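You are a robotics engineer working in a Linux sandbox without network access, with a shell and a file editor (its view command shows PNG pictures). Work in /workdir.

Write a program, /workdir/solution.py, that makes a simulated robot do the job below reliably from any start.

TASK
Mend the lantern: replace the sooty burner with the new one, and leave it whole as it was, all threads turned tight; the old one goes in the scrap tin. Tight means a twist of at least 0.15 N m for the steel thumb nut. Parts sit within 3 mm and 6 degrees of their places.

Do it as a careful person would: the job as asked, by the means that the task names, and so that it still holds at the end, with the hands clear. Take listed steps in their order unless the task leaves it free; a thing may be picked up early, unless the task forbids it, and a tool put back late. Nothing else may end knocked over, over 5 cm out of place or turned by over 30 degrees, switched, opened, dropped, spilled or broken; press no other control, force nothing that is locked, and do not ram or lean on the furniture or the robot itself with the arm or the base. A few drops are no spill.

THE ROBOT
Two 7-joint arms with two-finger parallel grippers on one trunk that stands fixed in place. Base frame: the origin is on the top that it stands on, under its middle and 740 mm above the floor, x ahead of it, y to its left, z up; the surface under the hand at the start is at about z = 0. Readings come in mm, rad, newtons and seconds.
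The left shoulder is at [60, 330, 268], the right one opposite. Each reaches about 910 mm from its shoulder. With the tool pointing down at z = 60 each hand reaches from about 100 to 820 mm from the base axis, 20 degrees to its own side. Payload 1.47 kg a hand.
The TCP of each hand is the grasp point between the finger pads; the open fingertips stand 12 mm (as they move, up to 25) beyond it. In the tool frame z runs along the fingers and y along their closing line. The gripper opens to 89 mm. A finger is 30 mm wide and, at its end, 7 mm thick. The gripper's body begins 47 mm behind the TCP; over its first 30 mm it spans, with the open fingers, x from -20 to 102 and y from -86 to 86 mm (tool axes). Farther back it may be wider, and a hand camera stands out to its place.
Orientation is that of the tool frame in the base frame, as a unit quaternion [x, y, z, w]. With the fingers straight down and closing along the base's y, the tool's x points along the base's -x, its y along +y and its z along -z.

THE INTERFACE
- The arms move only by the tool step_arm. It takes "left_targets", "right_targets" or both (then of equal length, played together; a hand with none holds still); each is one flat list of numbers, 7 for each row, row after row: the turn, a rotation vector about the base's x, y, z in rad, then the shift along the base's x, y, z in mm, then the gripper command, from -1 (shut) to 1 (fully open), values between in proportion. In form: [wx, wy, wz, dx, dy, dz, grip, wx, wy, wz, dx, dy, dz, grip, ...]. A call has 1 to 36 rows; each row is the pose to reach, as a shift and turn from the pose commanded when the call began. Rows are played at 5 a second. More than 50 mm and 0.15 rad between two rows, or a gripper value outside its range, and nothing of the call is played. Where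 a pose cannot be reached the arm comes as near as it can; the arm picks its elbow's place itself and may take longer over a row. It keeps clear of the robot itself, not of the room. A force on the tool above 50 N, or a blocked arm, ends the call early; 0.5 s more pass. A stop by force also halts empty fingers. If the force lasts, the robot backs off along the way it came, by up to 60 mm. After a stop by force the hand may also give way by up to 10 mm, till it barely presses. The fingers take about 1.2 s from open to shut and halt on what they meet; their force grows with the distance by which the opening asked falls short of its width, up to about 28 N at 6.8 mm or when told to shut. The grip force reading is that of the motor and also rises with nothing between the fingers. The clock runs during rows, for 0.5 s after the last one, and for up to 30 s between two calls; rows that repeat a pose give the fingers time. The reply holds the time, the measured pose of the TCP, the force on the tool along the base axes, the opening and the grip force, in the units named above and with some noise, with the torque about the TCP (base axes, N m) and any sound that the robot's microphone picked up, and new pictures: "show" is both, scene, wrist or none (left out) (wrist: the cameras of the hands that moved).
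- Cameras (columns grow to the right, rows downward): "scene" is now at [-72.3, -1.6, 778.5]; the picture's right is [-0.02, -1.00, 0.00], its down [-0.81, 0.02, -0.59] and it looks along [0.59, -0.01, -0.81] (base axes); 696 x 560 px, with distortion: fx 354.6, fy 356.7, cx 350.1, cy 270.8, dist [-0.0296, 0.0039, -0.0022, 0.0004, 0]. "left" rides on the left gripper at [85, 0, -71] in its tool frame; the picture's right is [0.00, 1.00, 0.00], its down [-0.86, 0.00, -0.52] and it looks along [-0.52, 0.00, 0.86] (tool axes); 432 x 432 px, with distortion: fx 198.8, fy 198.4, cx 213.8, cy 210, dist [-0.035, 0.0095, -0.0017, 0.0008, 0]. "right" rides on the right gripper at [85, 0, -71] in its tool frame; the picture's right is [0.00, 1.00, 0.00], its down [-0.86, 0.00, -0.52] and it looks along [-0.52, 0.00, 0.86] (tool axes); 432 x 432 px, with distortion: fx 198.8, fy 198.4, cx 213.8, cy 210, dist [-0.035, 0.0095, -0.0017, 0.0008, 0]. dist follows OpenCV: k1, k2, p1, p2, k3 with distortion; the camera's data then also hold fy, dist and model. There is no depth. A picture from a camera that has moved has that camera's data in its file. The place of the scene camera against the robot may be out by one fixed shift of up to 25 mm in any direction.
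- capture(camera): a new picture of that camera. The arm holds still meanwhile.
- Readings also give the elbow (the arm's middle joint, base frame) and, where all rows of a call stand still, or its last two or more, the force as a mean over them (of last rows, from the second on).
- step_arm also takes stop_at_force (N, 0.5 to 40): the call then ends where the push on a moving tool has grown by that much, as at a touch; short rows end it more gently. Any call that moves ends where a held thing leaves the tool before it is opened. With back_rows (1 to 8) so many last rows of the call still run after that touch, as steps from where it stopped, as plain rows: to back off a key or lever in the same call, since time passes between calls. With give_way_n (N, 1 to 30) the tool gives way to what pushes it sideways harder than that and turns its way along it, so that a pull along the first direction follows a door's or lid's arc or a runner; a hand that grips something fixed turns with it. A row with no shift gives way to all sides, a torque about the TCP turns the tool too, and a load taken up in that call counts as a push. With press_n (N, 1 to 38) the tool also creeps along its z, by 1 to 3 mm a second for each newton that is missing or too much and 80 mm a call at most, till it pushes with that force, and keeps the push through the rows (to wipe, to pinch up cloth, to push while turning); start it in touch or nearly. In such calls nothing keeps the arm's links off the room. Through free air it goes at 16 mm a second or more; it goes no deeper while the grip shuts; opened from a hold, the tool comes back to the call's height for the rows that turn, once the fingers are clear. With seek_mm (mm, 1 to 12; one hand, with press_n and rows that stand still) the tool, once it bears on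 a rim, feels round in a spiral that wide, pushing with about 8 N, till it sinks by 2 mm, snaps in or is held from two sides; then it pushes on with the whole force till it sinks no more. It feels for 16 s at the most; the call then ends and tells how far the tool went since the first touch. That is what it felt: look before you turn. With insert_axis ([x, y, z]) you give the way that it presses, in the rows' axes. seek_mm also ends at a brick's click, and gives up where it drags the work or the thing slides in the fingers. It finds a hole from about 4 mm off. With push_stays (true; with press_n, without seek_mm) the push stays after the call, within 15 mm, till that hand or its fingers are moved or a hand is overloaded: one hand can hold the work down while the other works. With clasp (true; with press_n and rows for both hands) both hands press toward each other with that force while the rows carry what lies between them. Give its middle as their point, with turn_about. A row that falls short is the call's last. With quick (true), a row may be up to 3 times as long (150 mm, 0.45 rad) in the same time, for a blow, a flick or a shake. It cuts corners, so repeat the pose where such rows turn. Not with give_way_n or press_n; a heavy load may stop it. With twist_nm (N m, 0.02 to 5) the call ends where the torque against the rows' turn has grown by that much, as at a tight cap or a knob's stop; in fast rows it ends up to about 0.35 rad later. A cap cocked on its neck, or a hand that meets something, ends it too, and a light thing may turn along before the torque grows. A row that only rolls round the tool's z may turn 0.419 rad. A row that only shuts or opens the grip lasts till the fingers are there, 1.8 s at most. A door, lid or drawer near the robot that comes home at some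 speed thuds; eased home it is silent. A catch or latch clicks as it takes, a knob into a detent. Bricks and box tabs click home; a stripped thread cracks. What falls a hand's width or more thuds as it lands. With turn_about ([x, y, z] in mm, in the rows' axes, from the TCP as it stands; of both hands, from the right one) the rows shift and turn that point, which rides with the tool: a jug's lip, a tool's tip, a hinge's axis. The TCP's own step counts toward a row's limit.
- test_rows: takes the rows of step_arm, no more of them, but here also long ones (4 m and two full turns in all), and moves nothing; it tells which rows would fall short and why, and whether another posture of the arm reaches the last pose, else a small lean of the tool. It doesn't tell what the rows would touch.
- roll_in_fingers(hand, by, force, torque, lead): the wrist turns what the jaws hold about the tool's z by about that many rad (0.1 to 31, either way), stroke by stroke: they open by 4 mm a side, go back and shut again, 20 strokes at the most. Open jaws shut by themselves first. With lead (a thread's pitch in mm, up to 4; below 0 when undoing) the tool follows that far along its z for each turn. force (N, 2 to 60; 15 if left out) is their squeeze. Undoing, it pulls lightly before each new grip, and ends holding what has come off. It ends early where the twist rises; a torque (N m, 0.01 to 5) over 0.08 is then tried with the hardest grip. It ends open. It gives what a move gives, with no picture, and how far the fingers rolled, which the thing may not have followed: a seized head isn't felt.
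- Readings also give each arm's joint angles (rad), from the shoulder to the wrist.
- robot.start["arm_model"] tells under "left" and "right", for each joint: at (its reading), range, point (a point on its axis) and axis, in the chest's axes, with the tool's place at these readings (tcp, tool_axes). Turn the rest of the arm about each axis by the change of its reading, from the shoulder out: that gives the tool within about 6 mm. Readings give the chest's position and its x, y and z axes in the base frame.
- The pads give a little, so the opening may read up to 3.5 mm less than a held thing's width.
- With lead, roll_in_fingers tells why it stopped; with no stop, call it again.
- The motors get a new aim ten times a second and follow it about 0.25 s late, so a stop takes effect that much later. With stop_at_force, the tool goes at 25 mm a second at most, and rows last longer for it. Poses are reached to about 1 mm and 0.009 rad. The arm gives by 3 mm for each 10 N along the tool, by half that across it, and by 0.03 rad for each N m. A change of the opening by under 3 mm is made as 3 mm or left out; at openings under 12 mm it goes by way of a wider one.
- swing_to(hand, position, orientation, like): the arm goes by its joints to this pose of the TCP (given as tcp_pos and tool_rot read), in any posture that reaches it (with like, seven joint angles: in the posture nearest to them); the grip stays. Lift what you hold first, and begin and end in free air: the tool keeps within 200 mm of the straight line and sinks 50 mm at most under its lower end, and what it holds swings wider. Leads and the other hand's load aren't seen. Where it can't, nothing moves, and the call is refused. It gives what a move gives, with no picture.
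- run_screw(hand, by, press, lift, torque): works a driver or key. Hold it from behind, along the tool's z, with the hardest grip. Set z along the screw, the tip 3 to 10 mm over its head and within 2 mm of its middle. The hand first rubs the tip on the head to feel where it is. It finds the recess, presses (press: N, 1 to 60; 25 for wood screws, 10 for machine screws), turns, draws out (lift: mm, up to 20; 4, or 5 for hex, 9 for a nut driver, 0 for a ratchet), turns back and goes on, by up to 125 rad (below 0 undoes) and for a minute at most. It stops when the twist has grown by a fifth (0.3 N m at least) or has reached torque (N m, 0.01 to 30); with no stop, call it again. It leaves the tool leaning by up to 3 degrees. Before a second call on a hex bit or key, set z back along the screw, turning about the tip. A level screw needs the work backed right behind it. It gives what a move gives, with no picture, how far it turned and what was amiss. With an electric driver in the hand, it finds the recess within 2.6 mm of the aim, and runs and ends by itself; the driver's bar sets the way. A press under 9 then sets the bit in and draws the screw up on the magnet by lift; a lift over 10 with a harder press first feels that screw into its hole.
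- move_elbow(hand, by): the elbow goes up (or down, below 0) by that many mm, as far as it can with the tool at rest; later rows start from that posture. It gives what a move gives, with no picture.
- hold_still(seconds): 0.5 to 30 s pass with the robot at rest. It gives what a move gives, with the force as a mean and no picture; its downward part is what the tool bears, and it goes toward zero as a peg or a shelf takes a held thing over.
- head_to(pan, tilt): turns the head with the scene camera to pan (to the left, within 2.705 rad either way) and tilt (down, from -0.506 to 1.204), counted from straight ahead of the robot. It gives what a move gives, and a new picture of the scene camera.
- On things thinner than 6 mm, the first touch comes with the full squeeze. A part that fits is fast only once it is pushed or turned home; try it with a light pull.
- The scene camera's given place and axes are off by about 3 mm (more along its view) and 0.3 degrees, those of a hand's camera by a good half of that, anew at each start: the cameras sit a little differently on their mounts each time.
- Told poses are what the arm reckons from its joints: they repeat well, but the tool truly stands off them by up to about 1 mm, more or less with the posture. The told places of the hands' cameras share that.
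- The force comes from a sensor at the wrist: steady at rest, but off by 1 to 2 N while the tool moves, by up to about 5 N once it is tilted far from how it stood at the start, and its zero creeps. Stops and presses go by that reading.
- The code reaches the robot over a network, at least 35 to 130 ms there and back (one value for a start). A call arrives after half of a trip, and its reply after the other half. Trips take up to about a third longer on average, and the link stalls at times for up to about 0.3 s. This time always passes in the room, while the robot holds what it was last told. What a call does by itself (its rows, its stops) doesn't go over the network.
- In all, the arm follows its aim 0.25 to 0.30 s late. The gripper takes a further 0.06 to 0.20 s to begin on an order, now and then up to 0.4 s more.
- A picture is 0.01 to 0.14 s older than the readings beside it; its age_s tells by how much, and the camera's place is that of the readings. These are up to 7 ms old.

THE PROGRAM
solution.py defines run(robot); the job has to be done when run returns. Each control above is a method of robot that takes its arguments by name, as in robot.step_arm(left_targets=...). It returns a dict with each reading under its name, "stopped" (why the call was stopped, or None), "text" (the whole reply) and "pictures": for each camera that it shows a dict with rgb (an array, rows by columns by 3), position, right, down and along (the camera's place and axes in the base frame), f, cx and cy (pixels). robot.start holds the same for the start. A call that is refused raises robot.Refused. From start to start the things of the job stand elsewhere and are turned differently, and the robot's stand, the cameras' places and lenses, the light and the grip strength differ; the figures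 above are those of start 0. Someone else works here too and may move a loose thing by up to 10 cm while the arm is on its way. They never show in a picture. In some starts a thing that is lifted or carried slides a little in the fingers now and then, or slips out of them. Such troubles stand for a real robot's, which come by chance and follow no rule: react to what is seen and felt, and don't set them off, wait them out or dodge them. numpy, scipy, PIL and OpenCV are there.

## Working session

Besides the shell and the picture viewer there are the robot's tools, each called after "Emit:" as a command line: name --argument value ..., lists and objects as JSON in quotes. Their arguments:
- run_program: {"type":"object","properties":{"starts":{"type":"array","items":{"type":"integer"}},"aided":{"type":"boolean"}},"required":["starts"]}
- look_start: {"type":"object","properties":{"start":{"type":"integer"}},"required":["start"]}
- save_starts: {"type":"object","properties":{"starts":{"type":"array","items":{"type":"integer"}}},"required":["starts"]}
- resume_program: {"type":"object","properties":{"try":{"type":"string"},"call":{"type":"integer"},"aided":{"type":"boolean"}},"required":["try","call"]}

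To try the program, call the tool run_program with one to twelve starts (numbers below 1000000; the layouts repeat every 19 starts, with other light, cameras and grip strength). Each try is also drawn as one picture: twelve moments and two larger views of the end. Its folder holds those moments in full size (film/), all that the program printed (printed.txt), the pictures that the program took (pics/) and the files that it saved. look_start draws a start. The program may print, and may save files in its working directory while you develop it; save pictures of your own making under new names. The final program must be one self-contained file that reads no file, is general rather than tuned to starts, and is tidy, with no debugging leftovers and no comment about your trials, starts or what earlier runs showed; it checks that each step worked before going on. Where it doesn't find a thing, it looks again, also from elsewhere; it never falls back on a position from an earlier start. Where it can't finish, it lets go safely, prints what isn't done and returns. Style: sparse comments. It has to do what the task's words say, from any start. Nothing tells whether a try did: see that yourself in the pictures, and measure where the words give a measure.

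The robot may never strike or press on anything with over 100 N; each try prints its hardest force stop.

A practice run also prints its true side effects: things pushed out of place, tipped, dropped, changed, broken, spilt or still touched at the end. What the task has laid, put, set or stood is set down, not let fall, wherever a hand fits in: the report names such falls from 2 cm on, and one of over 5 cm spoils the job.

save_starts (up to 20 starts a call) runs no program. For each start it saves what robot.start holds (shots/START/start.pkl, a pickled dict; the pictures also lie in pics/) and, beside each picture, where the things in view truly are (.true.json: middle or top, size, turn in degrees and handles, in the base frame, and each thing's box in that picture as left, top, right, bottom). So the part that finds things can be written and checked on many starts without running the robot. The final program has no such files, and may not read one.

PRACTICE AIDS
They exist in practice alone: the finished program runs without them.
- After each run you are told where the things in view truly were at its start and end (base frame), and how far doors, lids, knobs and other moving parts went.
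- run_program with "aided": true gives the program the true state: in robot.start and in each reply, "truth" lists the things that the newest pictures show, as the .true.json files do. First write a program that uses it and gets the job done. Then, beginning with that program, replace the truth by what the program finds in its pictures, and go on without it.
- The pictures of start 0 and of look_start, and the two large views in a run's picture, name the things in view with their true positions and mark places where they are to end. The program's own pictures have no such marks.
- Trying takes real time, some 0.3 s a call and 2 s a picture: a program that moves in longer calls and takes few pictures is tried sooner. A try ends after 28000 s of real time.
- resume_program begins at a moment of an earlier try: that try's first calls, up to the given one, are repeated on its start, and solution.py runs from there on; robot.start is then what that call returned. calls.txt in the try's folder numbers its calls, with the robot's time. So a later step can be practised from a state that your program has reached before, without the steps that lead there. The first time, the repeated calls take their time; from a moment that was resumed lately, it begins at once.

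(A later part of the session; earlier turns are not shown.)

```bash
cd /workdir; cat src/30_room.py src/40_things.py src/50_hands.py
```

```text
# ---------------------------------------------------------------- the table seen from above

CELL = 5.0
GRID = np.stack(np.meshgrid(np.arange(-600, 1150, CELL), np.arange(-1100, 1100, CELL), indexing="ij"), -1)


def on_grid(layer, points):
    cells = np.clip((np.asarray(points)[..., :2] - GRID[0, 0]) / CELL, 0, np.array(GRID.shape[:2]) - 1)
    return sample(layer, cells[..., ::-1])


class Plan:
    """Views laid onto a level plane, with their tones counted from those of the wood near a point."""

    def __init__(self, views, height=0.0, near=(150, 0)):
        points = np.dstack([GRID, np.full(GRID.shape[:2], height)])
        tones, seen = [], []
        for view in views:
            local = apply(inverse(view.camera), points)
            pixels = view.pixels(local)
            tones.append(sample(np.log(cv2.GaussianBlur(view.rgb, (0, 0), 0.8) + 8) @ TONES, pixels))
            seen.append((sample(view.clear, pixels) > 0.99) & (local[..., 2] > 0.5 * norm(local))
                        & (norm(local) < 2.2 * view.camera[2, 3]))
        self.tones, self.seen = np.array(tones), np.array(seen)
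        for mount in {view.mount for view in views}:
            own = [view.mount is mount for view in views]
            wood = self.tones[own][self.seen[own] & (norm(GRID - near) < 300)]
            self.tones[own] -= np.median(wood, 0) if len(wood) else 0
            self.seen[own] &= len(wood) > 800

    def share(self, colour):
        """For each cell, the share of the views seeing it in which it has that colour."""
        light, warm, green = np.moveaxis(self.tones, -1, 0)
        has = {"wood": (warm > -0.16) & (light > -1.1),
               "blue": (warm < -0.7) & (light < 0.25),
               "brass": green > 0.2,
               "grey": (warm < -0.22) & (warm > -0.8) & (light > -1.0),
               "glass": (warm < -0.11) & (warm > -0.5) & (light > -0.5),
               "soot": (light < -0.7) & (warm < 0) & (warm > -0.7)}[colour]
        return self.mean(has)

    def mean(self, layers):
        return ((layers * self.seen).sum(0) / np.maximum(self.seen.sum(0), 1)).astype(np.float32)

    def patches(self, colour, radius, where):
        """The likeliest middles of a patch of that colour and size with wood around it."""
        offsets = np.arange(-radius - 35, radius + 36, CELL)
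        distance = np.hypot(*np.meshgrid(offsets, offsets))
        known = self.seen.any(0).astype(np.float32)

        def around(layer, kernel):
            kernel = (kernel / kernel.sum()).astype(np.float32)
            return cv2.filter2D(layer, -1, kernel) / np.maximum(cv2.filter2D(known, -1, kernel), 0.6)

        inside = self.share(colour)
        score = around(inside, distance < radius) * where
        score *= around(self.share("wood") * (1 - inside), abs(distance - radius - 22) < 12) ** 2
        peaks = (score == maximum_filter(score, int(2 * radius / CELL))) & (score > 0.04)
        order = np.argsort(-score[peaks])[:4]
        return list(zip(GRID[peaks][order], score[peaks][order]))


class Room:
    """The table's edges, which of them may be walls, and what stands on it besides the job's things."""

    CLUTTER_HEIGHT = 280

    def __init__(self, views, robot_balls):
        plan = Plan(views)
        self.edges = self.find_edges(plan)
        # An edge that a shoulder's sweep, the head or an arm overhangs cannot be a wall.
        overhangs = np.vstack([*[(*foot, 0, 125) for foot in FOOT.values()], (-160, 0, 0, 45),
                               robot_balls - (0, 0, 0, 35)])
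        self.walls = self.edges[(self.inside(overhangs, self.edges) > overhangs[:, 3:]).all(0)]
        self.margin = self.inside(GRID, self.edges).min(-1).astype(np.float32)
        warm = plan.mean(plan.tones[..., 1])
        clutter = (warm < -0.22) & (plan.share("wood") < 0.3) & (self.margin > 25)
        labels = cv2.connectedComponents(cv2.medianBlur(clutter.astype(np.uint8), 5))[1]
        cores = cv2.blur((clutter & (warm < -0.33)).astype(np.float32), (11, 11)) > 0.85
        bulky = np.isin(labels, labels[cores]) & (labels > 0)
        self.free = CELL * cv2.distanceTransform((~bulky).astype(np.uint8), cv2.DIST_L2, 5).clip(0, 200)

    def from_walls(self, some_balls):
        """The room between balls and the walls. What juts from a wall is only seen, as clutter, where it is low."""
        jutting = 30 * (some_balls[..., 2] > self.CLUTTER_HEIGHT + 60)
        return self.inside(some_balls, self.walls).min(-1, initial=1e3) - some_balls[..., 3] - jutting

    @staticmethod
    def inside(points, edges):
        return edges[:, 2] - points[..., :2] @ edges[:, :2].T

    @staticmethod
    def find_edges(plan):
        """Four rows of outward normal and distance: the nearest long lines at which the wood ends."""
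        known = cv2.erode(plan.seen.any(0).astype(np.uint8), np.ones((7, 7))) > 0
        light, warm = (cv2.GaussianBlur(plan.mean(plan.tones[..., k]), (0, 0), 1.2) for k in (0, 1))
        known &= cv2.dilate(warm, np.ones((5, 5))) > -0.12
        points = GRID[known]
        light_slope, warm_slope = (np.stack(np.gradient(layer), -1)[known] for layer in (light, warm))

        def votes(angle, among=slice(None)):
            normal = np.array([np.cos(angle), np.sin(angle)])
            drop = np.clip((0.25 * abs(light_slope @ normal) - warm_slope @ normal - 0.012) / 0.02, 0, 1)
            bins = np.clip((points @ normal / CELL + 0.5).astype(int), 0, 299)[among]
            share = np.bincount(bins, drop[among], 300) / (maximum_filter(np.bincount(bins, minlength=300), 5) + 20)
            share[:int((max(foot @ normal for foot in [*FOOT.values(), np.zeros(2)]) + 30) / CELL)] = 0
            return gaussian_filter1d(share, 0.8)

        angle = max(np.arange(0, 90, 1.0) * DEG, key=lambda a: sum(votes(a + k * np.pi / 2).max() for k in range(4)))
        angles = angle + np.arange(4) * np.pi / 2
        edges = np.c_[np.cos(angles), np.sin(angles), [CELL * votes(a).argmax() for a in angles]]
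        for k in (0, 1, 2, 3) * 2:
            share = votes(angles[k], (Room.inside(points, edges[[k - 1, k - 3]]) > 0).all(1))
            peaks = np.flatnonzero((share == maximum_filter(share, 9)) & (share > max(0.7 * share.max(), 0.42)))
            edges[k, 2] = CELL * peaks[0] if len(peaks) else 1100
        return edges


# ---------------------------------------------------------------- the things of the job

LEANS = np.array([-40, -30, -20, 0, 20, 30, 40, 50, 60]) * DEG


@dataclass
class Hold:
    grips: list                 # tool poses in the thing's frame
    width: float                # between the pads
    opening: float              # of the fingers on their way to it
    doubt: float = 4.0          # by how much the width may differ


def low_tool(point, yaw, lean, opening):
    """The tool pose whose fingers pass a point as far as the table lets them, and how far that is."""
    overlap = min((point[2] - 1.5 - 15 * abs(np.sin(lean))) / np.cos(lean), 12)
    return backed(downward(*point, yaw, lean), fingertip(opening) - overlap), overlap


@dataclass(eq=False)
class Thing:
    name: str
    shape: list
    bulk: np.ndarray            # balls that enclose it
    colour: str
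    radius: float
    hold: Hold = None
    waist: tuple = ()           # the height at which it is taken when it lies awkwardly, and its width there
    rests: tuple = ()           # the tilts and spins, in degrees, at which it can lie on the table
    seat: np.ndarray = None     # its pose on the lantern's base
    depth: float = 0.0          # how far it sinks into its seat
    play: float = 0.0           # how far off it may be and still go in
    yaws: tuple = (0, 90)       # angles in degrees from the line of the posts at which the hand fits there
    round: bool = False
    seated: bool = False
    fast: bool = False          # it is known to be home in its seat, and tight if it is a nut
    lost: bool = False          # it has to be looked for near its place
    toppled: bool = False       # it is not known to be upright
    place: np.ndarray = None

    def balls_at(self, T):
        return np.c_[apply(T, self.bulk[:, :3]), self.bulk[:, 3]]

    def wrapped(self, margin):
        """A screen that covers the thing with a margin."""
        points = self.bulk[:, None, :3] + (self.bulk[:, None, 3:] + margin) * SPHERE[::3]
        return [Solid(None, points.reshape(-1, 3), hides=False)], self.place

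    def grounded(self, T):
        """The pose raised or lowered until the thing touches the table."""
        return raised(T, -min(apply(T, solid.points)[:, 2].min() for solid in self.shape))

    def drop(self):
        self.seated, self.fast, self.lost, self.toppled = False, False, True, True

    def waist_hold(self, place):
        """Level pinches across the waist as the thing lies there. A nut is stubby enough for any side."""
        (height, width), axis = self.waist, place[:3, 2]
        stubby, grips = self.shape is NUT, []
        for turn, lean in product(np.arange(0, 360, 30 if stubby or axis[2] > 0.94 else 180) * DEG, LEANS):
            tool, overlap = low_tool(apply(place, height * UP), np.arctan2(axis[1], axis[0]) + turn, lean, width)
            grip = inverse(place) @ tool
            if overlap > -2.5 and (self.round or abs(grip[1, 1]) < 0.75):
                grips.append(grip)
        return Hold(grips, width, width + 12, 12 if stubby else 5)


def from_above(height, step):
    return [downward(0, 0, height, angle * DEG) for angle in range(0, 360, step)]


def lantern_base():
    bulk = balls(*[((*(38 * c), 16), (*(38 * c), 16), 29) for c in circle(12)],
                 *[((x, 0, 45), (x, 0, 160), 12) for x in (POST, -POST)])
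    by_the_cap = [backed(downward(0, 0, 180, yaw * DEG, lean * DEG), 14)
                  for yaw in range(15, 360, 30) for lean in (0, 13, -13, 24, -24)]
    return Thing("lantern", BASE, bulk, "blue", 66, Hold(by_the_cap, 51.5, 61))


def thumb_nut(name, x):
    return Thing(name, NUT, balls(((0, 0, 8), (0, 0, 8), 14)), "grey", 12, Hold(from_above(30, 45), 22.5, 32),
                 waist=(9.3, 22.5), rests=((0, 0), (90, 0), (180, 0)),
                 seat=standing(x, 0, 156), depth=5.2, play=0.8, round=True)


def hood():
    bulk = balls(((0, 0, 18), (0, 0, 26), 33), ((0, 0, 56), (0, 0, 56), 13), ((-54, 0, 10), (54, 0, 10), 12))
    return Thing("hood", HOOD + HOLES, bulk, "blue", 32, Hold(from_above(72, 180), 4.2, 20, 2.5),
                 waist=(36.5, 51.5), rests=((0, 0), *product([100], (-22, 0, 22)), *product([124], (-30, -10, 10, 30))),
                 seat=standing(0, 0, 144), depth=16.7, play=1.1)


def globe():
    bulk = balls(((0, 0, 45), (0, 0, 28), 39), ((0, 0, 82), (0, 0, 82), 31))
    return Thing("globe", GLOBE, bulk, "glass", 38, Hold(from_above(106, 30), 50.2, 64),
                 waist=(92, 50), rests=((0, 0), (102, 0)),
                 seat=standing(0, 0, 50), depth=6.7, play=1.8, yaws=(0, 40), round=True)


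def burner(name, shape, colour):
    bulk = balls(((0, 0, 16), (0, 0, 16), 31), ((0, -36, 12), (0, -36, 12), 9))
    return Thing(name, shape, bulk, colour, 29, Hold(from_above(49, 18), 27.7, 38),
                 waist=(15, 57), rests=((0, 0), (139, 33), (139, -33), (149, 0)),
                 seat=standing(0, 0, 36), depth=9.7, play=0.9, yaws=(26, 44.5))


def scrap_tin():
    return Thing("scrap tin", TIN, balls(*[((-38, y, 10), (38, y, 10), 31) for y in (-28, 28)]), "grey", 52)


class Table:
    """Where each thing is thought to be."""

    def __init__(self):
        self.lantern, self.hood, self.globe, self.tin = lantern_base(), hood(), globe(), scrap_tin()
        self.nuts = [thumb_nut("first thumb nut", POST), thumb_nut("second thumb nut", -POST)]
        self.old, self.new = burner("sooty burner", SOOTY, "soot"), burner("new burner", BURNER, "brass")
        self.parts = [*self.nuts, self.hood, self.globe, self.old, self.new]
        for part in self.parts:
            part.seated = part.fast = part is not self.new
        self.room = None
        self.home = None        # where the lantern stood when it was first touched

    @property
    def things(self):
        return [thing for thing in (self.lantern, self.tin, *self.parts) if thing.place is not None]

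    @property
    def seated(self):
        return [part for part in self.parts if part.seated]

    @property
    def assembly(self):
        return [self.lantern, *self.seated]

    def set_lantern(self, place):
        before, self.lantern.place = self.lantern.place, place
        for part in self.seated:
            part.place = place @ (part.seat if before is None else inverse(before) @ part.place)


# ---------------------------------------------------------------- driving an arm

CAMERA = pose((85.1, 0, -70.3), (-0.426, -0.426, 1.529))


class Arm:
    """`aim` is the pose last commanded; `load` is the thing held, by `hold`, with the tool at `grip`."""

    def __init__(self, robot, side):
        self.robot, self.side, self.reply = robot, side, robot.start
        self.mount, self.calibrated = Mount(1.5, 0.003), False
        self.bias = np.zeros(3)
        self.load = self.hold = self.grip = None
        self.opening = WIDE
        view = View(robot.start["pictures"][side], self.mount)
        self.bias = (view.told @ inverse(CAMERA) - self.tool)[:3, 3]
        self.aim = self.tool

    def reading(self, name):
        return np.array(self.reply[f"{self.side}_{name}"], float)

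    @property
    def joints(self):
        return self.reading("joint angles")

    @property
    def width(self):
        return float(self.reading("gripper_width"))

    @property
    def strain(self):
        """The upward force on the tool, and the twist about the upright."""
        return np.array([self.reading("contact_force")[2], self.reading("torque")[2]])

    @property
    def tool(self):
        return pose(self.reading("tcp_pos") + self.bias, Rotation.from_quat(self.reading("tool_rot")).as_rotvec())

    @property
    def ends(self):
        load = self.load.balls_at(inverse(self.grip)) if self.load else NO_BALLS
        return np.vstack([finger_balls(self.width), load])

    @property
    def balls(self):
        return body(self.side, self.joints, self.ends)[0]

    def call(self, control, aim, **arguments):
        self.reply = control(**arguments)
        stopped = self.reply["stopped"] or ""
        self.aim = self.tool if stopped else aim
        if self.load:
            self.load.place = self.tool @ inverse(self.grip)
            if self.width < 0.4 * self.hold.width or "left the tool" in stopped:
                thing, self.load = self.load, None
                thing.drop()
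                raise Trouble(f"the {thing.name} slipped out of the fingers")
        return stopped

    def play(self, steps, **stop):
        """Go through (pose, opening) rows. Returns False where the asked stop ended them."""
        for first in range(0, len(steps), 36):
            rows = [float(value) for T, opening in steps[first:first + 36]
                    for value in (*turn_between(self.aim, T), *(T - self.aim)[:3, 3], 2 * opening / WIDE - 1)]
            goal, self.opening = steps[first:first + 36][-1]
            stopped = self.call(self.robot.step_arm, goal, **{f"{self.side}_targets": rows}, **stop)
            if stopped and not stop:
                raise Trouble(stopped)
            if stopped:
                return False
            if gap(self.tool, goal) > 8:
                raise Trouble(f"the {self.side} arm fell short")
        return True

    def line(self, goal, step=20.0, turn=0.12):
        count = int(np.ceil(max(gap(self.aim, goal) / step, norm(turn_between(self.aim, goal)) / turn, 1)))
        return [between(self.aim, goal, (k + 1) / count) for k in range(count)]

    def glide(self, goal, step=20.0, turn=0.12, rest=0, **stop):
        return self.play([(T, self.opening) for T in self.line(goal, step, turn) + [goal] * rest], **stop)

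    def ease(self, goal, step=5.0):
        """Move slowly where nothing ought to be touched."""
        if not self.glide(goal, step, stop_at_force=4):
            raise Trouble(f"the {self.side} hand met something")

    def set_opening(self, opening):
        if opening != self.opening:
            self.play([(self.aim, opening)])

    def swing(self, joints):
        """Returns why the arm did not get there, if it didn't."""
        goal = tool_at(self.side, joints)
        try:
            return self.call(self.robot.swing_to, goal, hand=self.side, like=joints.tolist(),
                             position=goal[:3, 3].tolist(),
                             orientation=Rotation.from_matrix(goal[:3, :3]).as_quat().tolist())
        except self.robot.Refused:
            return "refused"

    def rest(self):
        self.call(self.robot.hold_still, self.aim, seconds=0.8)
        return self.strain
```

```bash
cd /workdir; cat src/55_eyes.py src/80_job.py
```

```text
# ---------------------------------------------------------------- looking

class Eyes:
    PANS = (2.2, 1.1, 0.0, -1.1, -2.2)

    def __init__(self, robot, arms, table):
        self.robot, self.arms, self.table = robot, arms, table
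        self.head, self.head_shift = Mount(5, 0.005), np.zeros(3)

    def head_views(self, pans=PANS):
        views = [View(self.robot.head_to(pan=pan, tilt=0.95)["pictures"]["scene"], self.head) for pan in pans]
        for view in views:
            view.told[:3, 3] += self.head_shift
            view.blank(np.vstack([TRUNK[:-3], *[arm.balls for arm in self.arms.values()]]))
        return views

    def hand_view(self, arm, reply=None):
        view = View((reply or self.robot.capture(camera=arm.side))["pictures"][arm.side], arm.mount)
        view.screens = [(fingers(arm.width), view.told @ inverse(CAMERA))]
        view.blank(np.vstack([TRUNK, arm.balls[:sum(BALL_LINK < 6)], self.arms[OTHER[arm.side]].balls]))
        return view

    def start_view(self, arm):
        """The first picture of a hand's camera, whose mount is fitted to the fingers in it."""
        bare = View(self.robot.start["pictures"][arm.side], arm.mount)
        if refine(OPEN_FINGERS, bare.told @ inverse(CAMERA), [bare], [0] * 6, (7, 5, 3, 2, 1.5, 1.5), True)[1] < 0.6:
            arm.mount = Mount(1.5, 0.003)
        return self.hand_view(arm, self.robot.start)

    def calibrate_hand(self, views):
        """Fit the turn of a hand's camera to views of the lantern from several sides."""
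        lantern = self.table.lantern
        shape, views = self.shape_of(lantern, firm=True), self.among(lantern, views)
        self.settle(lantern, refine(shape, lantern.place, views, calibrate=True)[0])

    def calibrate_head(self, views):
        """Shift the head's views so that they show the lantern where a hand's camera found it."""
        lantern, rows, misses = self.table.lantern, [0.4 * np.eye(3)], [np.zeros(3)]
        shape = self.shape_of(lantern)
        for view in views:
            outline = Outline(shape, lantern.place, view)
            if outline.weights.sum() > 0.7 * outline.whole + 5:
                ray = (lantern.place - view.camera)[:3, 3]
                rows.append(np.c_[np.eye(2), -ray[:2] / ray[2]])
                misses.append((lantern.place - search(shape, lantern.place, [view], 44, 2)[0])[:2, 3])
        shift = np.linalg.lstsq(np.vstack(rows), np.concatenate(misses), rcond=None)[0]
        self.head_shift += shift
        for view in views:
            view.told[:3, 3] += shift

    def shape_of(self, thing, firm=False):
        """The lantern comes with its parts. These have play, so in its firm shape they only hide it."""
        if thing is not self.table.lantern:
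            return thing.shape
        bare = not (self.table.old.seated or self.table.new.seated)
        return BASE + COLLAR * bare + [solid.looking(None) if firm or part.shape is GLOBE else solid
                                       for part in self.table.seated
                                       for solid in placed(part.shape, inverse(thing.place) @ part.place)]

    def others(self, thing):
        own = self.table.assembly if thing is self.table.lantern else [thing]
        return [other for other in self.table.things if other not in own and not other.lost]

    def among(self, thing, views):
        screens = [(other.shape, other.place) for other in self.others(thing)]
        return [view.behind(screens) for view in views]

    @staticmethod
    def is_good(thing, quality):
        return quality > (0.35 if thing.shape is GLOBE else 0.42 if thing.toppled else 0.5)

    def settle(self, thing, place):
        thing.lost, thing.toppled = False, tilt_of(place) > 15 * DEG
        if thing is self.table.lantern:
            self.table.set_lantern(place)
        # The hood looks the same from both sides: of its two poses, the one nearer to the last is taken.
        if thing is self.table.hood and place[:3, 0] @ thing.place[:3, 0] < 0:
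            place = place @ standing(0, 0, 0, np.pi)
        thing.place = place

    def fit(self, thing, place, views):
        shift, turn = (1, 0.02) if thing.seated else (50, 0.04)
        level = pose(place[:3, 3])
        shape = placed(self.shape_of(thing, firm=True), inverse(level) @ place)
        found, quality = refine(shape, level, views, (shift, shift, 0, 0, 0, turn * (thing.toppled or not thing.round)))
        return found @ inverse(level) @ place, quality

    def confirm(self, thing, views):
        """Fit the thing close to where it is thought to be; if it isn't there, it counts as lost."""
        place, views = thing.place, self.among(thing, views)
        if not thing.seated:
            plain = not thing.round and not any(arm.load for arm in self.arms.values())
            yaws = np.arange(-15, 16, 3) * DEG if plain else (0,)
            place = search(self.shape_of(thing), place, views, 7.5, 1.5, yaws)[0]
        place, quality = self.fit(thing, place, views)
        if self.is_good(thing, quality):
            self.settle(thing, place)
        elif not thing.seated:
            thing.lost = True
            self.find(thing, views, thing.place[:2, 3])
            raise Trouble(f"the {thing.name} is not where it was")

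    def patches(self, thing, views, near, span):
        """Likely points for the thing, by its colour, outside what other things cover."""
        screens = [other.wrapped(5) for other in self.others(thing)]
        plan = Plan([view.behind(screens) for view in views], np.clip(thing.bulk[:, 2].mean(), 8, 20), near)
        where = norm(GRID - near) < span
        if self.table.room:
            where &= (self.table.room.margin > 0) & (self.table.room.free > 0)
        return [point for point, _ in plan.patches(thing.colour, thing.radius, where)]

    def find(self, thing, views, near):
        """Look for the thing standing anywhere around a point."""
        if thing.toppled:
            return False
        shape, fits = self.shape_of(thing), []
        points, views = self.patches(thing, views, near, 260), self.among(thing, views)
        for point in points:
            place = search(shape, standing(*point, 0, yaw_of(thing.place)), views, 30, 2)[0]
            if not thing.round:
                place = search(shape, place, views, 9, 3, np.arange(0, 360, 6) * DEG)[0]
                place = search(shape, place, views, 3, 1.5, np.arange(-6, 7, 2) * DEG)[0]
            place, quality = self.fit(thing, place, views)
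            outlines = [Outline(shape, place, view) for view in views]
            fits.append((place, quality * max(outline.weights.sum() / (outline.whole + 1e-6) for outline in outlines)))
        place, quality = max(fits, key=lambda fit: fit[1], default=(None, 0))
        if self.is_good(thing, quality):
            self.settle(thing, self.facing(place, views) if thing is self.table.lantern else place)
        return not thing.lost

    def find_fallen(self, thing, views, near):
        """Tell from close views which way up the thing lies: the way whose outline explains the most edges."""
        views, step, fits = self.among(thing, views), thing.radius / 12 + 0.5, []
        for tilt, spin in thing.rests:
            rest = pose(turn=(tilt * DEG, 0, 0)) @ standing(0, 0, 0, spin * DEG) @ pose(-thing.bulk[0, :3])
            rest, plain = thing.grounded(rest), thing.round and tilt % 180 == 0
            shape, rocking = placed(thing.shape, rest), 0.04 * bool(tilt)
            for yaws in [(0,)] if plain else np.arange(0, 360, 7.5).reshape(4, -1) * DEG:
                place = search(shape, standing(*near), views, 8 * step, step, yaws)[0]
                place, quality = refine(shape, place, views, (9, 9, 10 * rocking, rocking, rocking, 0 if plain else 0.2))
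                seen = sum(Outline(shape, place, view).weights.sum() for view in views)
                fits.append(((quality - 0.3) * seen, quality, place @ rest))
        _, quality, place = max(fits, key=lambda fit: fit[0])
        if self.is_good(thing, quality):
            self.settle(thing, place)
        return not thing.lost

    def find_seated(self, thing, views):
        """Look whether a dropped part has fallen into its seat, or onto the rim of it."""
        seat = raised(self.table.lantern.place @ thing.seat, THREAD * (thing.shape is NUT))
        views, yaws = self.among(thing, views), (0,) if thing.round else np.arange(0, 360, 4) * DEG
        places = [search(thing.shape, raised(seat, rise), views, span, 1.5, yaws)[0]
                  for rise, span in ((0, 1.5), (thing.depth, thing.radius / 5))]
        place, quality = max((self.fit(thing, place, views) for place in places), key=lambda fit: fit[1])
        thing.seated = self.is_good(thing, 0.8 * quality)
        if thing.seated:
            self.settle(thing, place)
        return thing.seated

    def facing(self, place, views):
        """Of the lantern's two poses half a turn apart, the one with the brass filler cap where it is seen."""
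        shape, tally = self.shape_of(self.table.lantern), 0.0
        tops = np.array([(x, side * y, 42.5) for side in (-1, 1) for x in (-3, 3) for y in (42, 48)])
        for view in views:
            pixels = view.project(apply(place, tops))
            shown = sample(view.clear, pixels) * ~hidden(shape, apply(inverse(place), view.camera[:3, 3]), tops)
            tally -= (shown * sample(view.tones, pixels)[:, 1]) @ np.sign(tops[:, 1])
        return place if tally > 0 else spun(place, np.pi)

    def check_grip(self, arm, view):
        """See how the load sits in the fingers, in which it may have slid."""
        thing, pinch = arm.load, arm.tool @ pose((0, 0, 19))
        held = inverse(pinch) @ thing.place
        shape, spin = placed(thing.shape, held), 0 if thing.round else 0.08
        found, quality = refine(shape, pinch, [view], (1.5, 0.5, 0, 0, 0, spin), (5, 4, 3, 2, 1.5))
        slid, slid_quality = refine(shape, pinch, [view], (0.5, 0.5, 4, 0, 0.05, spin), (8, 6, 4, 3, 2, 1.5))
        if (pinch - slid)[2, 3] > 1.5 and slid_quality > quality - 0.02 or slid_quality > quality + 0.1:
            found, quality = slid, slid_quality
        if self.is_good(thing, quality):
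            thing.place = found @ held
            arm.grip = inverse(thing.place) @ arm.tool


# ---------------------------------------------------------------- the job

class Job:
    RETRIES = 6

    def __init__(self, robot):
        self.robot, self.table = robot, Table()
        self.handler = Handler(robot, self.table)
        self.arms, self.eyes, self.planner = self.handler.arms, self.handler.eyes, self.handler.planner
        self.start_balls = np.vstack([arm.balls for arm in self.arms.values()])
        self.start_views = [self.eyes.start_view(arm) for arm in self.arms.values()]
        self.head_views, self.screens = [], []

    def steps(self):
        table = self.table
        return [("find the lantern, the new burner and the scrap tin", self.survey),
                ("bring the lantern within easy reach", self.bring_near),
                *[(f"take off the {part.name}", partial(self.take_off, part))
                  for part in (*table.nuts, table.hood, table.globe)],
                ("put the sooty burner in the scrap tin", self.scrap),
                *[(f"fit the {part.name}", partial(self.fit, part))
                  for part in (table.new, table.globe, table.hood, *table.nuts)],
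                ("stand the lantern where it stood", self.put_back),
                ("move the hands clear", self.handler.clear_the_view)]

    def map_table(self):
        """Place the things that are still unknown by their colours, and map the room around them."""
        table, views = self.table, self.head_views + self.start_views
        table.room = None
        for thing in (table.lantern, table.new, table.tin):
            if thing.place is None or thing.lost:
                for point in self.eyes.patches(thing, views, (150, 0), 800)[:1]:
                    self.eyes.settle(thing, standing(*point))
                    thing.lost = True
        # A thing that has been moved since a picture was taken must not leave clutter behind.
        self.screens = [thing.wrapped(25) for thing in table.things] + [
            (solids, T) for solids, T in self.screens if any(gap(T, thing.place) < 130 for thing in table.things)]
        table.room = Room([view.behind(self.screens) for view in views], self.start_balls)

    def survey(self):
        table = self.table
        if not self.head_views:
            self.head_views += self.eyes.head_views()
            self.map_table()
        self.handler.clear_the_view()
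        self.head_views += self.eyes.head_views((-1.0, 0.0, 1.0))
        self.map_table()
        for thing in (table.lantern, table.new, table.tin):
            if thing.place is None:
                self.eyes.settle(thing, standing(300, 0))
                thing.lost = True
            if thing.lost:
                self.handler.locate(thing)
        self.eyes.calibrate_head(self.head_views)
        self.map_table()

    def bring_near(self):
        goal = self.planner.workplace()
        if goal is not None:
            self.handler.haul(goal)
        cost, self.planner.worker = self.planner.awkwardness(self.table.lantern.place)
        if cost == np.inf:
            raise Trouble("neither hand can work on the lantern where it stands")

    def is_home(self):
        place, home = self.table.lantern.place, self.table.home
        return gap(place, home) < 25 and norm(turn_between(place, home)) < 15 * DEG

    def put_back(self):
        if not self.is_home():
            self.handler.haul(self.table.home)
        if not self.is_home():
            raise Trouble("the lantern did not arrive")

    def spots(self, part, sides=HANDS):
        return [standing(*point, 0, yaw_of(part.place) + turn)
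                for point in self.planner.spots(part, self.table.lantern.place[:3, 3], sides)[:30]
                for turn in (0, np.pi / 2)]

    def detour(self, part, goals, into_seat):
        """A move after which the part is easier to bring to one of the goals, or None where no grip gets at it."""
        if part.toppled or not self.planner.picks(part):
            return not part.seated and self.planner.rescue(part)
        plan = self.planner.stopover(part, self.spots(part), goals, into_seat)
        if not plan:
            raise Trouble(f"neither hand can bring the {part.name} to its place")
        return plan

    def move(self, part, goals, holder=None):
        """Bring the part to one of the goals, by way of the table where one grip won't do."""
        into_seat = holder is self.table.lantern
        for _ in range(10):
            direct = not part.toppled and self.planner.transfer(part, part.place, part.seated, goals(), into_seat)
            plan = direct or self.detour(part, goals(), into_seat)
            if not plan:
                self.handler.sweep(part)
                continue
            pick, put, goal = plan
            if (part.seated or direct and into_seat) and not self.arms[pick.side].calibrated:
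                self.handler.calibrate(self.arms[pick.side])
                continue
            self.handler.take(part, pick, put.joints)
            self.handler.put(put, goal, holder if direct else None)
            if direct:
                return
        raise Trouble(f"neither hand can move the {part.name}")

    def take_off(self, part):
        if part.seated:
            self.move(part, lambda: self.spots(part, [self.planner.worker]))

    def scrap(self):
        old, tin = self.table.old, self.table.tin
        if old.seated or (abs(apply(inverse(tin.place) @ old.place, old.bulk[0, :3])[:2]) > (38, 28)).any():
            self.move(old, lambda: [tin.place @ standing(0, 0, 4, turn) @ standing(0, 5)
                                    for turn in np.arange(0, 360, 45) * DEG], tin)

    def fit(self, part):
        lantern = self.table.lantern
        turns = np.arange(0, 360, 45) * DEG if part.shape is NUT else (0,)
        if part.seated and not part.fast and part.shape is NUT:
            self.handler.fasten(part)
        elif part.seated and not part.fast:
            self.take_off(part)
            part.lost = True
            self.handler.locate(part)
        if not part.fast:
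            self.move(part, lambda: [spun(lantern.place @ part.seat, turn) for turn in turns], lantern)

    def set_down(self):
        self.handler.back_off()
        for arm in self.arms.values():
            for spot in self.spots(arm.load, [arm.side]) if arm.load else ():
                ways = self.planner.ways(arm.side, arm.load, spot, False, replace(arm.hold, grips=[arm.grip]))
                if ways:
                    self.handler.put(ways[0], spot, None)
                    break
        self.let_go()

    def let_go(self):
        for arm in self.arms.values():
            if arm.load:
                self.handler.let_go(arm)

    def recover(self):
        """Get the hand clear, find what is lost and set down what is held."""
        self.handler.back_off()
        for step in (self.find_lost, self.set_down, self.find_lost):
            step()

    def find_lost(self):
        for thing in self.table.things:
            if thing.lost:
                self.handler.locate(thing)

    def succeeds(self, name, *steps):
        try:
            for step in steps:
                step()
        except (Trouble, self.robot.Refused) as trouble:
            print(f"While trying to {name}: {trouble}")
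            return False
        return True

    def attempt(self, name, step):
        return self.succeeds(name, step) or any(self.succeeds(name, self.recover, step) for _ in range(self.RETRIES))

    def work(self):
        steps = self.steps()
        while steps and self.attempt(*steps[0]):
            del steps[0]
        if steps:
            for step in (self.set_down, self.let_go, self.handler.clear_the_view):
                self.succeeds("let go safely", step)
            print("Not done:", "; ".join(name for name, _ in steps))
        else:
            print("The lantern is mended.")


def run(robot):
    Job(robot).work()
```

```bash
cd /workdir; cat src/60_planner.py
```

```text
# ---------------------------------------------------------------- planning

STROKE = 90 * DEG
SWIVELS = (0.0, 0.45, -0.45)
LIFT = 36                   # of a part over the table


@dataclass
class Way:
    """How a hand gets at a thing: it is empty at poses[0], holds it at poses[1], and is clear with it at poses[-1]."""
    side: str
    poses: np.ndarray
    joints: np.ndarray
    cost: float
    hold: Hold = None


class Planner:
    def __init__(self, arms, table):
        self.arms, self.table, self.worker = arms, table, None
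        self.dead_ends = []         # (side, tool pose) to which no route was found
        self.trail = []             # (arm, joints) from which each swing began
        self.taken = []             # points on the table at which a part could not be set down
        self.bumps = {side: np.zeros((0, 7)) for side in HANDS}     # postures in which an arm was stopped

    def clearance(self, side, joints, ends=finger_balls(WIDE), ignore=(), swing=False, alone=True):
        """For rows of joint angles, the room to spare beyond the safety margins.

        swing: for a swing from where the arm is, not for slow work. alone: the other arm is taken to make way.
        """
        own = body(side, joints, ends)
        link = np.append(BALL_LINK, np.full(len(ends), 8))
        moving, is_end, is_arm = own[:, link > 1], link[link > 1] == 8, link[link > 1] < 7
        centres, radii = moving[..., :3], moving[..., 3]
        things = [thing.balls_at(thing.place) for thing in self.table.things
                  if thing not in ignore and not (thing.lost and thing.place[2, 3] > 5)]
        other = body(OTHER[side], self.arms[OTHER[side]].joints)[0, :sum(BALL_LINK < 2) if alone else None]
        room, wall_margin = self.table.room, max(40 - 3 * len(self.dead_ends), 25)
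        if swing:
            wall_margin = min(wall_margin, room.from_walls(self.arms[side].balls[sum(BALL_LINK < 2):]).min() - 10)
        over = np.maximum(centres[..., 2] - Room.CLUTTER_HEIGHT, 0)
        may_graze = is_end & (not swing)
        spare = np.min([apart(moving, other) - 20,
                        apart(moving, TRUNK) - 8,
                        apart(moving, np.vstack([NO_BALLS, *things])) - np.where(may_graze, -3, 5),
                        room.from_walls(moving) - wall_margin,
                        np.hypot(on_grid(room.free, centres), over) - radii - np.where(may_graze, -15, 12),
                        np.where(is_end, 1e3, 4 * (centres[..., 2] - radii - np.where(is_arm, 20, 3)))], 0)
        hand, root = own[:, link > 4, None], own[:, None, link < 3]
        folded = norm(hand[..., :3] - root[..., :3]) - hand[..., 3] - root[..., 3] - 12
        bumped = 300 * cdist(np.atleast_2d(joints)[:, :4], self.bumps[side][:, :4]).min(1, initial=9) - 90
        return np.min([spare.min(1), folded.min((1, 2)), bumped], 0)

    def risk(self, side, joints):
        """For rows of joint angles, a cost for coming near a wall with the upper part of the arm."""
        own = body(side, joints)
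        near = (70 - self.table.room.from_walls(own)) * (own[..., 2] > Room.CLUTTER_HEIGHT)
        return (near.max(1).clip(0) / 15) ** 2

    def follow(self, side, paths, opening=WIDE, ignore=(), loads=None):
        """The best Way along each path of tool poses, or None; `loads` must be clear at the paths' ends."""
        paths = np.array(paths)
        best = [None] * len(paths)
        cramp = max(200 - self.table.room.from_walls(np.array([*FOOT[side], 0, 0])), 0)
        for swivel in SWIVELS if len(paths) else ():
            joints, valid = postures(side, paths, swivel)
            joints = joints.reshape(len(paths), -1, 7)
            usable = np.flatnonzero(valid.reshape(len(paths), -1).all(1) & (np.ptp(joints, axis=1).max(1) < 2.6))
            if not len(usable):
                continue
            rows = joints[usable].reshape(-1, 7)
            spares = self.clearance(side, rows, finger_balls(opening), ignore).reshape(len(usable), -1).min(1)
            for k, spare, risk in zip(usable, spares, self.risk(side, rows).reshape(len(usable), -1).max(1)):
                slack = np.minimum(joints[k] - LOWEST, HIGHEST - joints[k]).min()
                crowding = max(260 - norm(paths[k, -1, :2, 3] - FOOT[OTHER[side]]), 0)
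                cost = (max(40 - spare, 0) + 25 * risk + 60 * max(0.35 - slack, 0) + 0.3 * crowding + cramp
                        + 30 * abs(swivel) + 2 * abs(joints[k, 0, 6]))
                cost += 150 * sum(side == tried and min(gap(T, end) for T in paths[k]) < 40
                                  for tried, end in self.dead_ends)
                if spare < 0 or best[k] and best[k].cost < cost:
                    continue
                if loads is None or self.clearance(side, joints[k, -1], *loads[k])[0] > 0:
                    best[k] = Way(side, paths[k], joints[k], cost)
        return best

    def ways(self, side, thing, place, seated, hold):
        """For each grip that has one, the best Way to take the thing from that place or put it there."""
        base, paths, owners = self.table.lantern.place, [], []
        in_tin = int(gap(self.table.tin.place, place) < 50)
        for k, grip in enumerate(hold.grips):
            tool = place @ grip
            height, angle = tool[2, 3] - base[2, 3], wrap(2 * (yaw_of(tool) - yaw_of(base))) / 2
            if not seated:
                options = [[backed(tool, 48), tool, raised(tool, lift / 2), raised(tool, lift)]
                           for lift in (LIFT, LIFT + 32)[in_tin:]]
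            elif thing.shape is NUT:
                high = raised(tool, 256 - height)
                options = [[spun(high, -STROKE / 2), tool, spun(tool, -STROKE), high]]
                options *= int(abs(angle - STROKE / 2) < 0.1)
            elif not thing.yaws[0] * DEG <= abs(angle) + 1e-6 <= thing.yaws[1] * DEG:
                options = []
            elif thing.shape is GLOBE:
                lifted = raised(tool, 46)
                options = [[raised(tool, 56), tool, lifted, out]
                           for out in (pose(95 * base[:3, 1]) @ lifted, pose(-95 * base[:3, 1]) @ lifted,
                                       raised(tool, 140))]
            else:
                high = raised(tool, grip[2, 3] + 196 - height)
                options = [[high, tool, between(tool, high, 0.5), high]]
            paths += options
            owners += [k] * len(options)
        ignore = [thing, *self.table.assembly] if seated else [thing]
        ignore += [self.table.tin] * in_tin
        loads = [(thing.balls_at(inverse(hold.grips[k])), set(ignore) - {self.table.lantern}) for k in owners]
        found = {}
        for k, way in zip(owners, self.follow(side, paths, hold.opening, ignore, loads)):
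            if way:
                way.cost += 0.4 * (way.poses[-1] - way.poses[1])[2, 3]
                way.hold = replace(hold, grips=[hold.grips[k]])
                found[k] = way if k not in found or way.cost < found[k].cost else found[k]
        return found

    def picks(self, thing):
        return [way for side in HANDS for way in self.ways(side, thing, thing.place, thing.seated, thing.hold).values()]

    def effort(self, way):
        return 3 * abs(way.joints[0] - self.arms[way.side].joints).max() + 60 * (way.side != self.worker)

    def transfer(self, thing, start, seated, goals, into_seat):
        """The best (pick, put, goal) for moving a thing from start to one of the goals, earlier ones preferred."""
        picks = {side: self.ways(side, thing, start, seated, thing.hold) for side in HANDS}
        plans = []
        for rank, goal in enumerate(goals):
            if any(rank > found + 5 and cost < 220 or rank > found + 30 for found, cost, _ in plans):
                break
            for side, options in picks.items():
                takes = list(options.values())
                hold = replace(thing.hold, grips=[take.hold.grips[0] for take in takes])
                for k, put in self.ways(side, thing, goal, into_seat, hold).items():
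                    swing = abs(put.joints[-1] - takes[k].joints[-1]).max()
                    plans.append((rank, takes[k].cost + put.cost + self.effort(takes[k]) + 4 * swing + 3 * rank,
                                  (takes[k], put, goal)))
        return min(plans, key=lambda plan: plan[1])[2] if plans else None

    def stopover(self, thing, spots, goals, into_seat):
        """The best transfer to one of the spots, there to change the grip or the hand on the way to a goal."""
        options = []
        for spot in spots:
            first = len(options) < 8 and self.transfer(thing, thing.place, thing.seated, [spot], False)
            second = first and self.transfer(thing, spot, False, goals, into_seat)
            if second:
                options.append((sum(way.cost for way in first[:2] + second[:2]), first))
        return min(options, key=lambda option: option[0])[1] if options else None

    def turnings(self, thing, place):
        """Triples of a pick by the waist, a lean for putting down, and the tilt that this takes away; the best first."""
        tilt, options = tilt_of(place), []
        for side in HANDS:
            for pick, lean in product(self.ways(side, thing, place, False, thing.waist_hold(place)).values(), LEANS):
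                gain = tilt - tilt_of(downward(0, 0, 0, 0, lean) @ inverse(pick.hold.grips[0]))
                askew = np.arcsin(abs(pick.hold.grips[0][2, 1]).clip(0, 1))
                if abs(gain) < DEG or askew < 0.2 and gain > (75 if thing.round else 85) * DEG:
                    strain = abs(lean) / 2 + np.sin(2 * askew) / 2 - tilt_of(pick.poses[1]) - 3 * gain
                    options.append((strain / DEG + 0.5 * (pick.cost + self.effort(pick)), (pick, lean, gain)))
        return [option for _, option in sorted(options, key=lambda option: option[0])]

    def rescue(self, thing):
        """The best (pick, put, goal) that turns a thing toward upright, or else brings it to where that can be done."""
        lantern = self.table.lantern
        for pick, lean, gain in self.turnings(thing, thing.place):
            grip, plans = pick.hold.grips[0], []
            corners = [(x, 0, fingertip(pick.hold.width)) for x in (-15, 15)]
            points = self.spots(thing, (thing.place + lantern.place)[:3, 3] / 2, [pick.side], 150)
            for point, yaw in product(points[norm(points - thing.place[:2, 3]) > 50][:28:4], np.arange(8) * np.pi / 4):
                goal = downward(0, 0, 0, yaw, lean) @ inverse(grip)
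                goal = thing.grounded(pose((*(point - goal[:2, 3]), 0)) @ goal)
                goal = raised(goal, max(-apply(goal @ grip, corners)[:, 2].min(), 0))
                plans += [(put.cost + 4 * abs(put.joints[-1] - pick.joints[-1]).sum(), put, goal)
                          for put in self.ways(pick.side, thing, goal, False, pick.hold).values()]
            for _, put, goal in sorted(plans, key=lambda plan: plan[0]):
                if gain > DEG or not thing.toppled or any(later > DEG for *_, later in self.turnings(thing, goal)[:1]):
                    return pick, put, goal
        return None

    def sweep(self, thing):
        """The best Way for the shut fingers to push a thing that no grip gets at into the open, or None."""
        bulk, paths, gains = thing.balls_at(thing.place), [], []
        for out, length in product(np.c_[circle(24), np.zeros(24)], (50, 100, 150)):
            room = np.minimum(*self.room_at(bulk[0, :2] + np.linspace(0, length, 12)[:, None] * out[:2], thing))
            behind = ((bulk[:, :3] - bulk[0, :3]) @ out - bulk[:, 3]).min()
            if room.min() < min(room[0] - 3, thing.radius + 8):
                continue
            for (turn, half), lean in product(((90, 8), (-90, 8), (0, 15), (180, 15)), (-0.5, 0, 0.5)):
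                start = low_tool(bulk[0, :3] + (behind - half - 3) * out, np.arctan2(out[1], out[0]) + turn * DEG,
                                 lean, SHUT)[0]
                end = pose((length + 6) * out) @ start
                if start[:3, 2] @ out > -0.1:
                    paths.append([backed(start, 48), start, between(start, end, 0.5), end, backed(end, 48)])
                    gains.append(room[-1] - 0.3 * length - 2 * half)
        ways = [(0.3 * (way.cost + self.effort(way)) - gain, replace(way, hold=Hold([], SHUT, SHUT)))
                for side in HANDS for gain, way in zip(gains, self.follow(side, paths, SHUT, [thing])) if way]
        return min(ways, key=lambda option: option[0])[1] if ways else None

    def room_at(self, points, thing):
        """How far points on the table are from all that stands on it but the thing, and from its edge."""
        spare = np.minimum(on_grid(self.table.room.free, points), norm(points) - 110)
        for point, radius in [*product(FOOT.values(), [110]), *product(self.taken, [40])]:
            spare = np.minimum(spare, norm(points - point) - radius)
        for other in self.table.things:
            if other is not thing and not other.seated:
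                bulk = other.balls_at(other.place)
                spare = np.minimum(spare, (cdist(points, bulk[:, :2]) - bulk[:, 3]).min(1))
        return spare, on_grid(self.table.room.margin, points)

    def spots(self, thing, near, sides=HANDS, elbow_room=85):
        """Free points on the table for a thing, the handiest first."""
        points = GRID[::7, ::7].reshape(-1, 2)
        spare, edge = np.array(self.room_at(points, thing)) - (norm(thing.bulk[:, :2]) + thing.bulk[:, 3]).max()
        strain = np.array([np.maximum(abs(norm(points - FOOT[side]) - 460) - 160, 0) for side in sides]).min(0)
        cost = (norm(points - near[:2]) + 4 * np.maximum(elbow_room - spare, 0) + 2 * np.maximum(170 - edge, 0)
                + 3 * strain)
        free = (spare > 25) & (edge > 50) & (strain < 90)
        return points[free][np.argsort(cost[free])]

    def route(self, side, goal, alone=False):
        """Postures to pass on the way to the goal, or None."""
        arm = self.arms[side]
        start, others = arm.joints, (arm.ends, [arm.load], True, alone)
        both = np.array([start, goal])
        needed = min(self.clearance(side, both, *others).min() - 2, 8)
        floor = min(np.subtract(*body(side, both, arm.ends)[:, sum(BALL_LINK < 7):, 2:].T).min() - 12, 45)
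        weights = np.array([1, 1.5, 0.5, 1.5, 0.3, 0.3, 0.3])

        def toll(a, b):
            """The cost of a swing for each unit of its length; 0 where it is not clear."""
            line = np.linspace(a, b, 3 + int((abs(b - a) * (25, 25, 15, 20, 10, 10, 5)).max()))
            hand = body(side, line, arm.ends)[:, sum(BALL_LINK < 7):]
            clear = (hand[..., 2] - hand[..., 3]).min() > floor and self.clearance(side, line, *others).min() > needed
            return 1 + self.risk(side, line).mean() if clear else 0

        if 0 < toll(start, goal) < 1.3:
            return [goal]
        nodes = self.waypoints(side, start, goal)
        nodes = np.vstack([both, nodes[self.clearance(side, nodes, *others) > needed]])
        lengths, risks = cdist(nodes * weights, nodes * weights) + 0.15, self.risk(side, nodes)
        costs, checked = lengths * (1 + (risks + risks[:, None]) / 2), set()
        doubts = list(product((0, 1), range(len(nodes))))
        for _ in range(600):
            for a, b in doubts:
                costs[a, b] = costs[b, a] = lengths[a, b] * toll(nodes[a], nodes[b])
                checked |= {(a, b), (b, a)}
            onward, chain = dijkstra(costs, indices=1, return_predecessors=True)[1], [0]
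            while onward[chain[-1]] >= 0:
                chain.append(onward[chain[-1]])
            doubts = [pair for pair in zip(chain, chain[1:]) if pair not in checked]
            if not doubts:
                return list(nodes[chain[1:]]) or None
        return None

    def swept(self, side, goal):
        """Balls that fill the way which the arm would take to the goal if it were alone."""
        stops = [self.arms[side].joints, *(self.route(side, goal, alone=True) or [goal])]
        return body(side, np.vstack([np.linspace(a, b, 6) for a, b in zip(stops, stops[1:])])).reshape(-1, 4)

    def waypoints(self, side, start, goal):
        """Postures of the way that the arm came, and around the straight way: nearer, farther and higher."""
        tools = [tool_at(side, joints) for joints in np.linspace(start, goal, 5)]
        low = max(tools[0][2, 3], tools[-1][2, 3])
        nodes = [joints for arm, joints in self.trail if arm.side == side][-10:]
        for tool, joints in product(tools, (start, goal)):
            out = tool[:2, 3] - FOOT[side]
            lattice = [downward(*(FOOT[side] + out * reach / norm(out)), height, np.arctan2(out[1], out[0]))
                       for reach in (norm(out), 190, 240, 400, 560) for height in (low, low + 50, low + 130, 400, 480)]
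            options, valid = postures(side, lattice, joints[2])
            options[:, 6] = joints[6]
            nodes.append(options[valid])
        return np.vstack(nodes)

    def rests(self, side, busy):
        """Postures in which the arm is clear of the room and of the busy balls, the best first."""
        tools = [downward(*(FOOT[side] + reach * out), 390, np.arctan2(out[1], out[0]))
                 for reach in (240, 320, 440) for out in circle(24)]
        joints = np.vstack([rows[valid] for rows, valid in (postures(side, tools, swivel) for swivel in SWIVELS)])
        room = apart(body(side, joints)[:, sum(BALL_LINK < 2):], busy).min(1)
        spare, here = self.clearance(side, joints, swing=True, alone=False), self.arms[side].joints
        swings = np.linspace(here, joints, 8).reshape(-1, 7)
        risks = self.risk(side, swings).reshape(8, -1)
        past_trunk = apart(body(side, swings), TRUNK).min(1).reshape(8, -1).min(0) < 0
        score = (np.minimum(room, 150) + 3 * np.minimum(room, 40) + 3 * np.minimum(spare, 25)
                 - 30 * (joints[:, 0] + joints[:, 2] + 0.4) ** 2 - 60 * abs(joints[:, 2]) - 250 * past_trunk
                 - 40 * (abs(joints - here).max(1) > 0.1) - 60 * risks[-1] - 20 * risks.max(0))
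        usable = (spare > 0) & (room > 10)
        return joints[usable][np.argsort(-score[usable])]

    def viewpoints(self, point, height):
        """Ways to poses from which a hand's camera sees the point, the handiest first."""
        ways = []
        for side, back in product(HANDS, (20, 100)):
            tools = [[downward(*(point[:2] - back * out), height, np.arctan2(out[1], out[0]))] for out in circle(12)]
            ways += [(way.cost + self.effort(way) + back / 5, way) for way in self.follow(side, tools) if way]
        return [way for _, way in sorted(ways, key=lambda option: option[0])]

    def awkwardness(self, place):
        """How hard it is for the better arm to get at all parts of a lantern that stands there, and that arm."""
        here, costs = self.table.lantern.place, []
        self.table.set_lantern(place)
        for side in HANDS:
            worst = 0.0
            for part in self.table.seated:
                if worst < np.inf:
                    ways = self.ways(side, part, part.place, True, part.hold).values()
                    worst = max(worst, min([way.cost - 0.4 * (way.poses[-1] - way.poses[1])[2, 3] for way in ways],
                                           default=np.inf))
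            costs.append((worst, side))
        self.table.set_lantern(here)
        return min(costs)

    def course(self, goal):
        """Places for the lantern to pass on its way to the goal, round the loose things or else over them."""
        start, whole = self.table.lantern.place, self.table.assembly
        low = np.vstack([thing.balls_at(thing.place) for thing in self.table.things if thing not in whole])
        across, options = np.cross(UP, (goal - start)[:3, 3]), []
        for bow in np.arange(-0.6, 0.61, 0.05):
            places = [pose(bow * np.sin(np.pi * share) * across) @ between(start, goal, share)
                      for share in np.linspace(0, 1, 5)]
            line = np.vstack([np.linspace(a[:2, 3], b[:2, 3], 6) for a, b in zip(places, places[1:])])
            fixed = np.min([on_grid(self.table.room.free, line), on_grid(self.table.room.margin, line),
                            norm(line) - 60, norm(line - (45, 0)) - 30, norm(line - (-80, 0)) - 30,
                            *[norm(line - foot) - 65 for foot in FOOT.values()]], 0)
            loose = (cdist(line, low[:, :2]) - low[:, 3]).min(1)
            if fixed.min() > min(fixed[[0, -1]].min() - 2, 85) and loose[-1] > 72:
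                lift = 14 if loose.min() > min(loose[[0, -1]].min() - 2, 82) else 58
                options.append((lift + 10 * abs(bow) - min(loose.min(), fixed.min(), 130) / 10,
                                [raised(place, lift) for place in places]))
        return min(options, key=lambda option: option[0])[1] if options else None

    def haul(self, goal):
        """The best Way to carry the whole lantern to the goal, or None."""
        start, hold, course = self.table.lantern.place, self.table.lantern.hold, self.course(goal)
        paths = [[backed(start @ grip, 62), *[place @ grip for place in (start, *course, goal)], backed(goal @ grip, 62)]
                 for grip in hold.grips if course]
        ways = [way for side in HANDS for way in self.follow(side, paths, hold.opening, self.table.assembly) if way]
        for way in ways:
            way.cost += 3 * (way.poses[2] - way.poses[1])[2, 3] + 0.6 * (np.pi - tilt_of(way.poses[1])) / DEG
            way.hold = hold
        return min(ways, key=lambda way: way.cost + self.effort(way), default=None)

    def tightness(self, points):
        """A cost for too little room around the lantern to pick up a part that falls there."""
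        room = self.table.room
        posts = np.min([norm(points - post) for post in (*FOOT.values(), (0, 0))], 0)
        return 0.4 * sum(np.maximum(wish - has, 0) for wish, has in (
            (290, on_grid(room.free, points)), (300, on_grid(room.margin, points)), (300, posts)))

    def workplace(self):
        """Where the lantern is best worked on, if not where it stands."""
        lantern, here = self.table.lantern, self.table.lantern.place
        best, best_cost = None, self.awkwardness(here)[0] + self.tightness(here[None, :2, 3])[0] - 20
        points = self.spots(lantern, here[:3, 3])
        floors = self.tightness(points) + 0.03 * norm(points - here[:2, 3])
        for k in np.argsort(floors)[:60]:
            if floors[k] > best_cost:
                break
            goal = standing(*points[k], here[2, 3], yaw_of(here))
            cost = floors[k] + self.awkwardness(goal)[0]
            way = cost < best_cost and self.haul(goal)
            if way and cost + 0.3 * way.cost < best_cost:
                best, best_cost = goal, cost + 0.3 * way.cost
        return best
```

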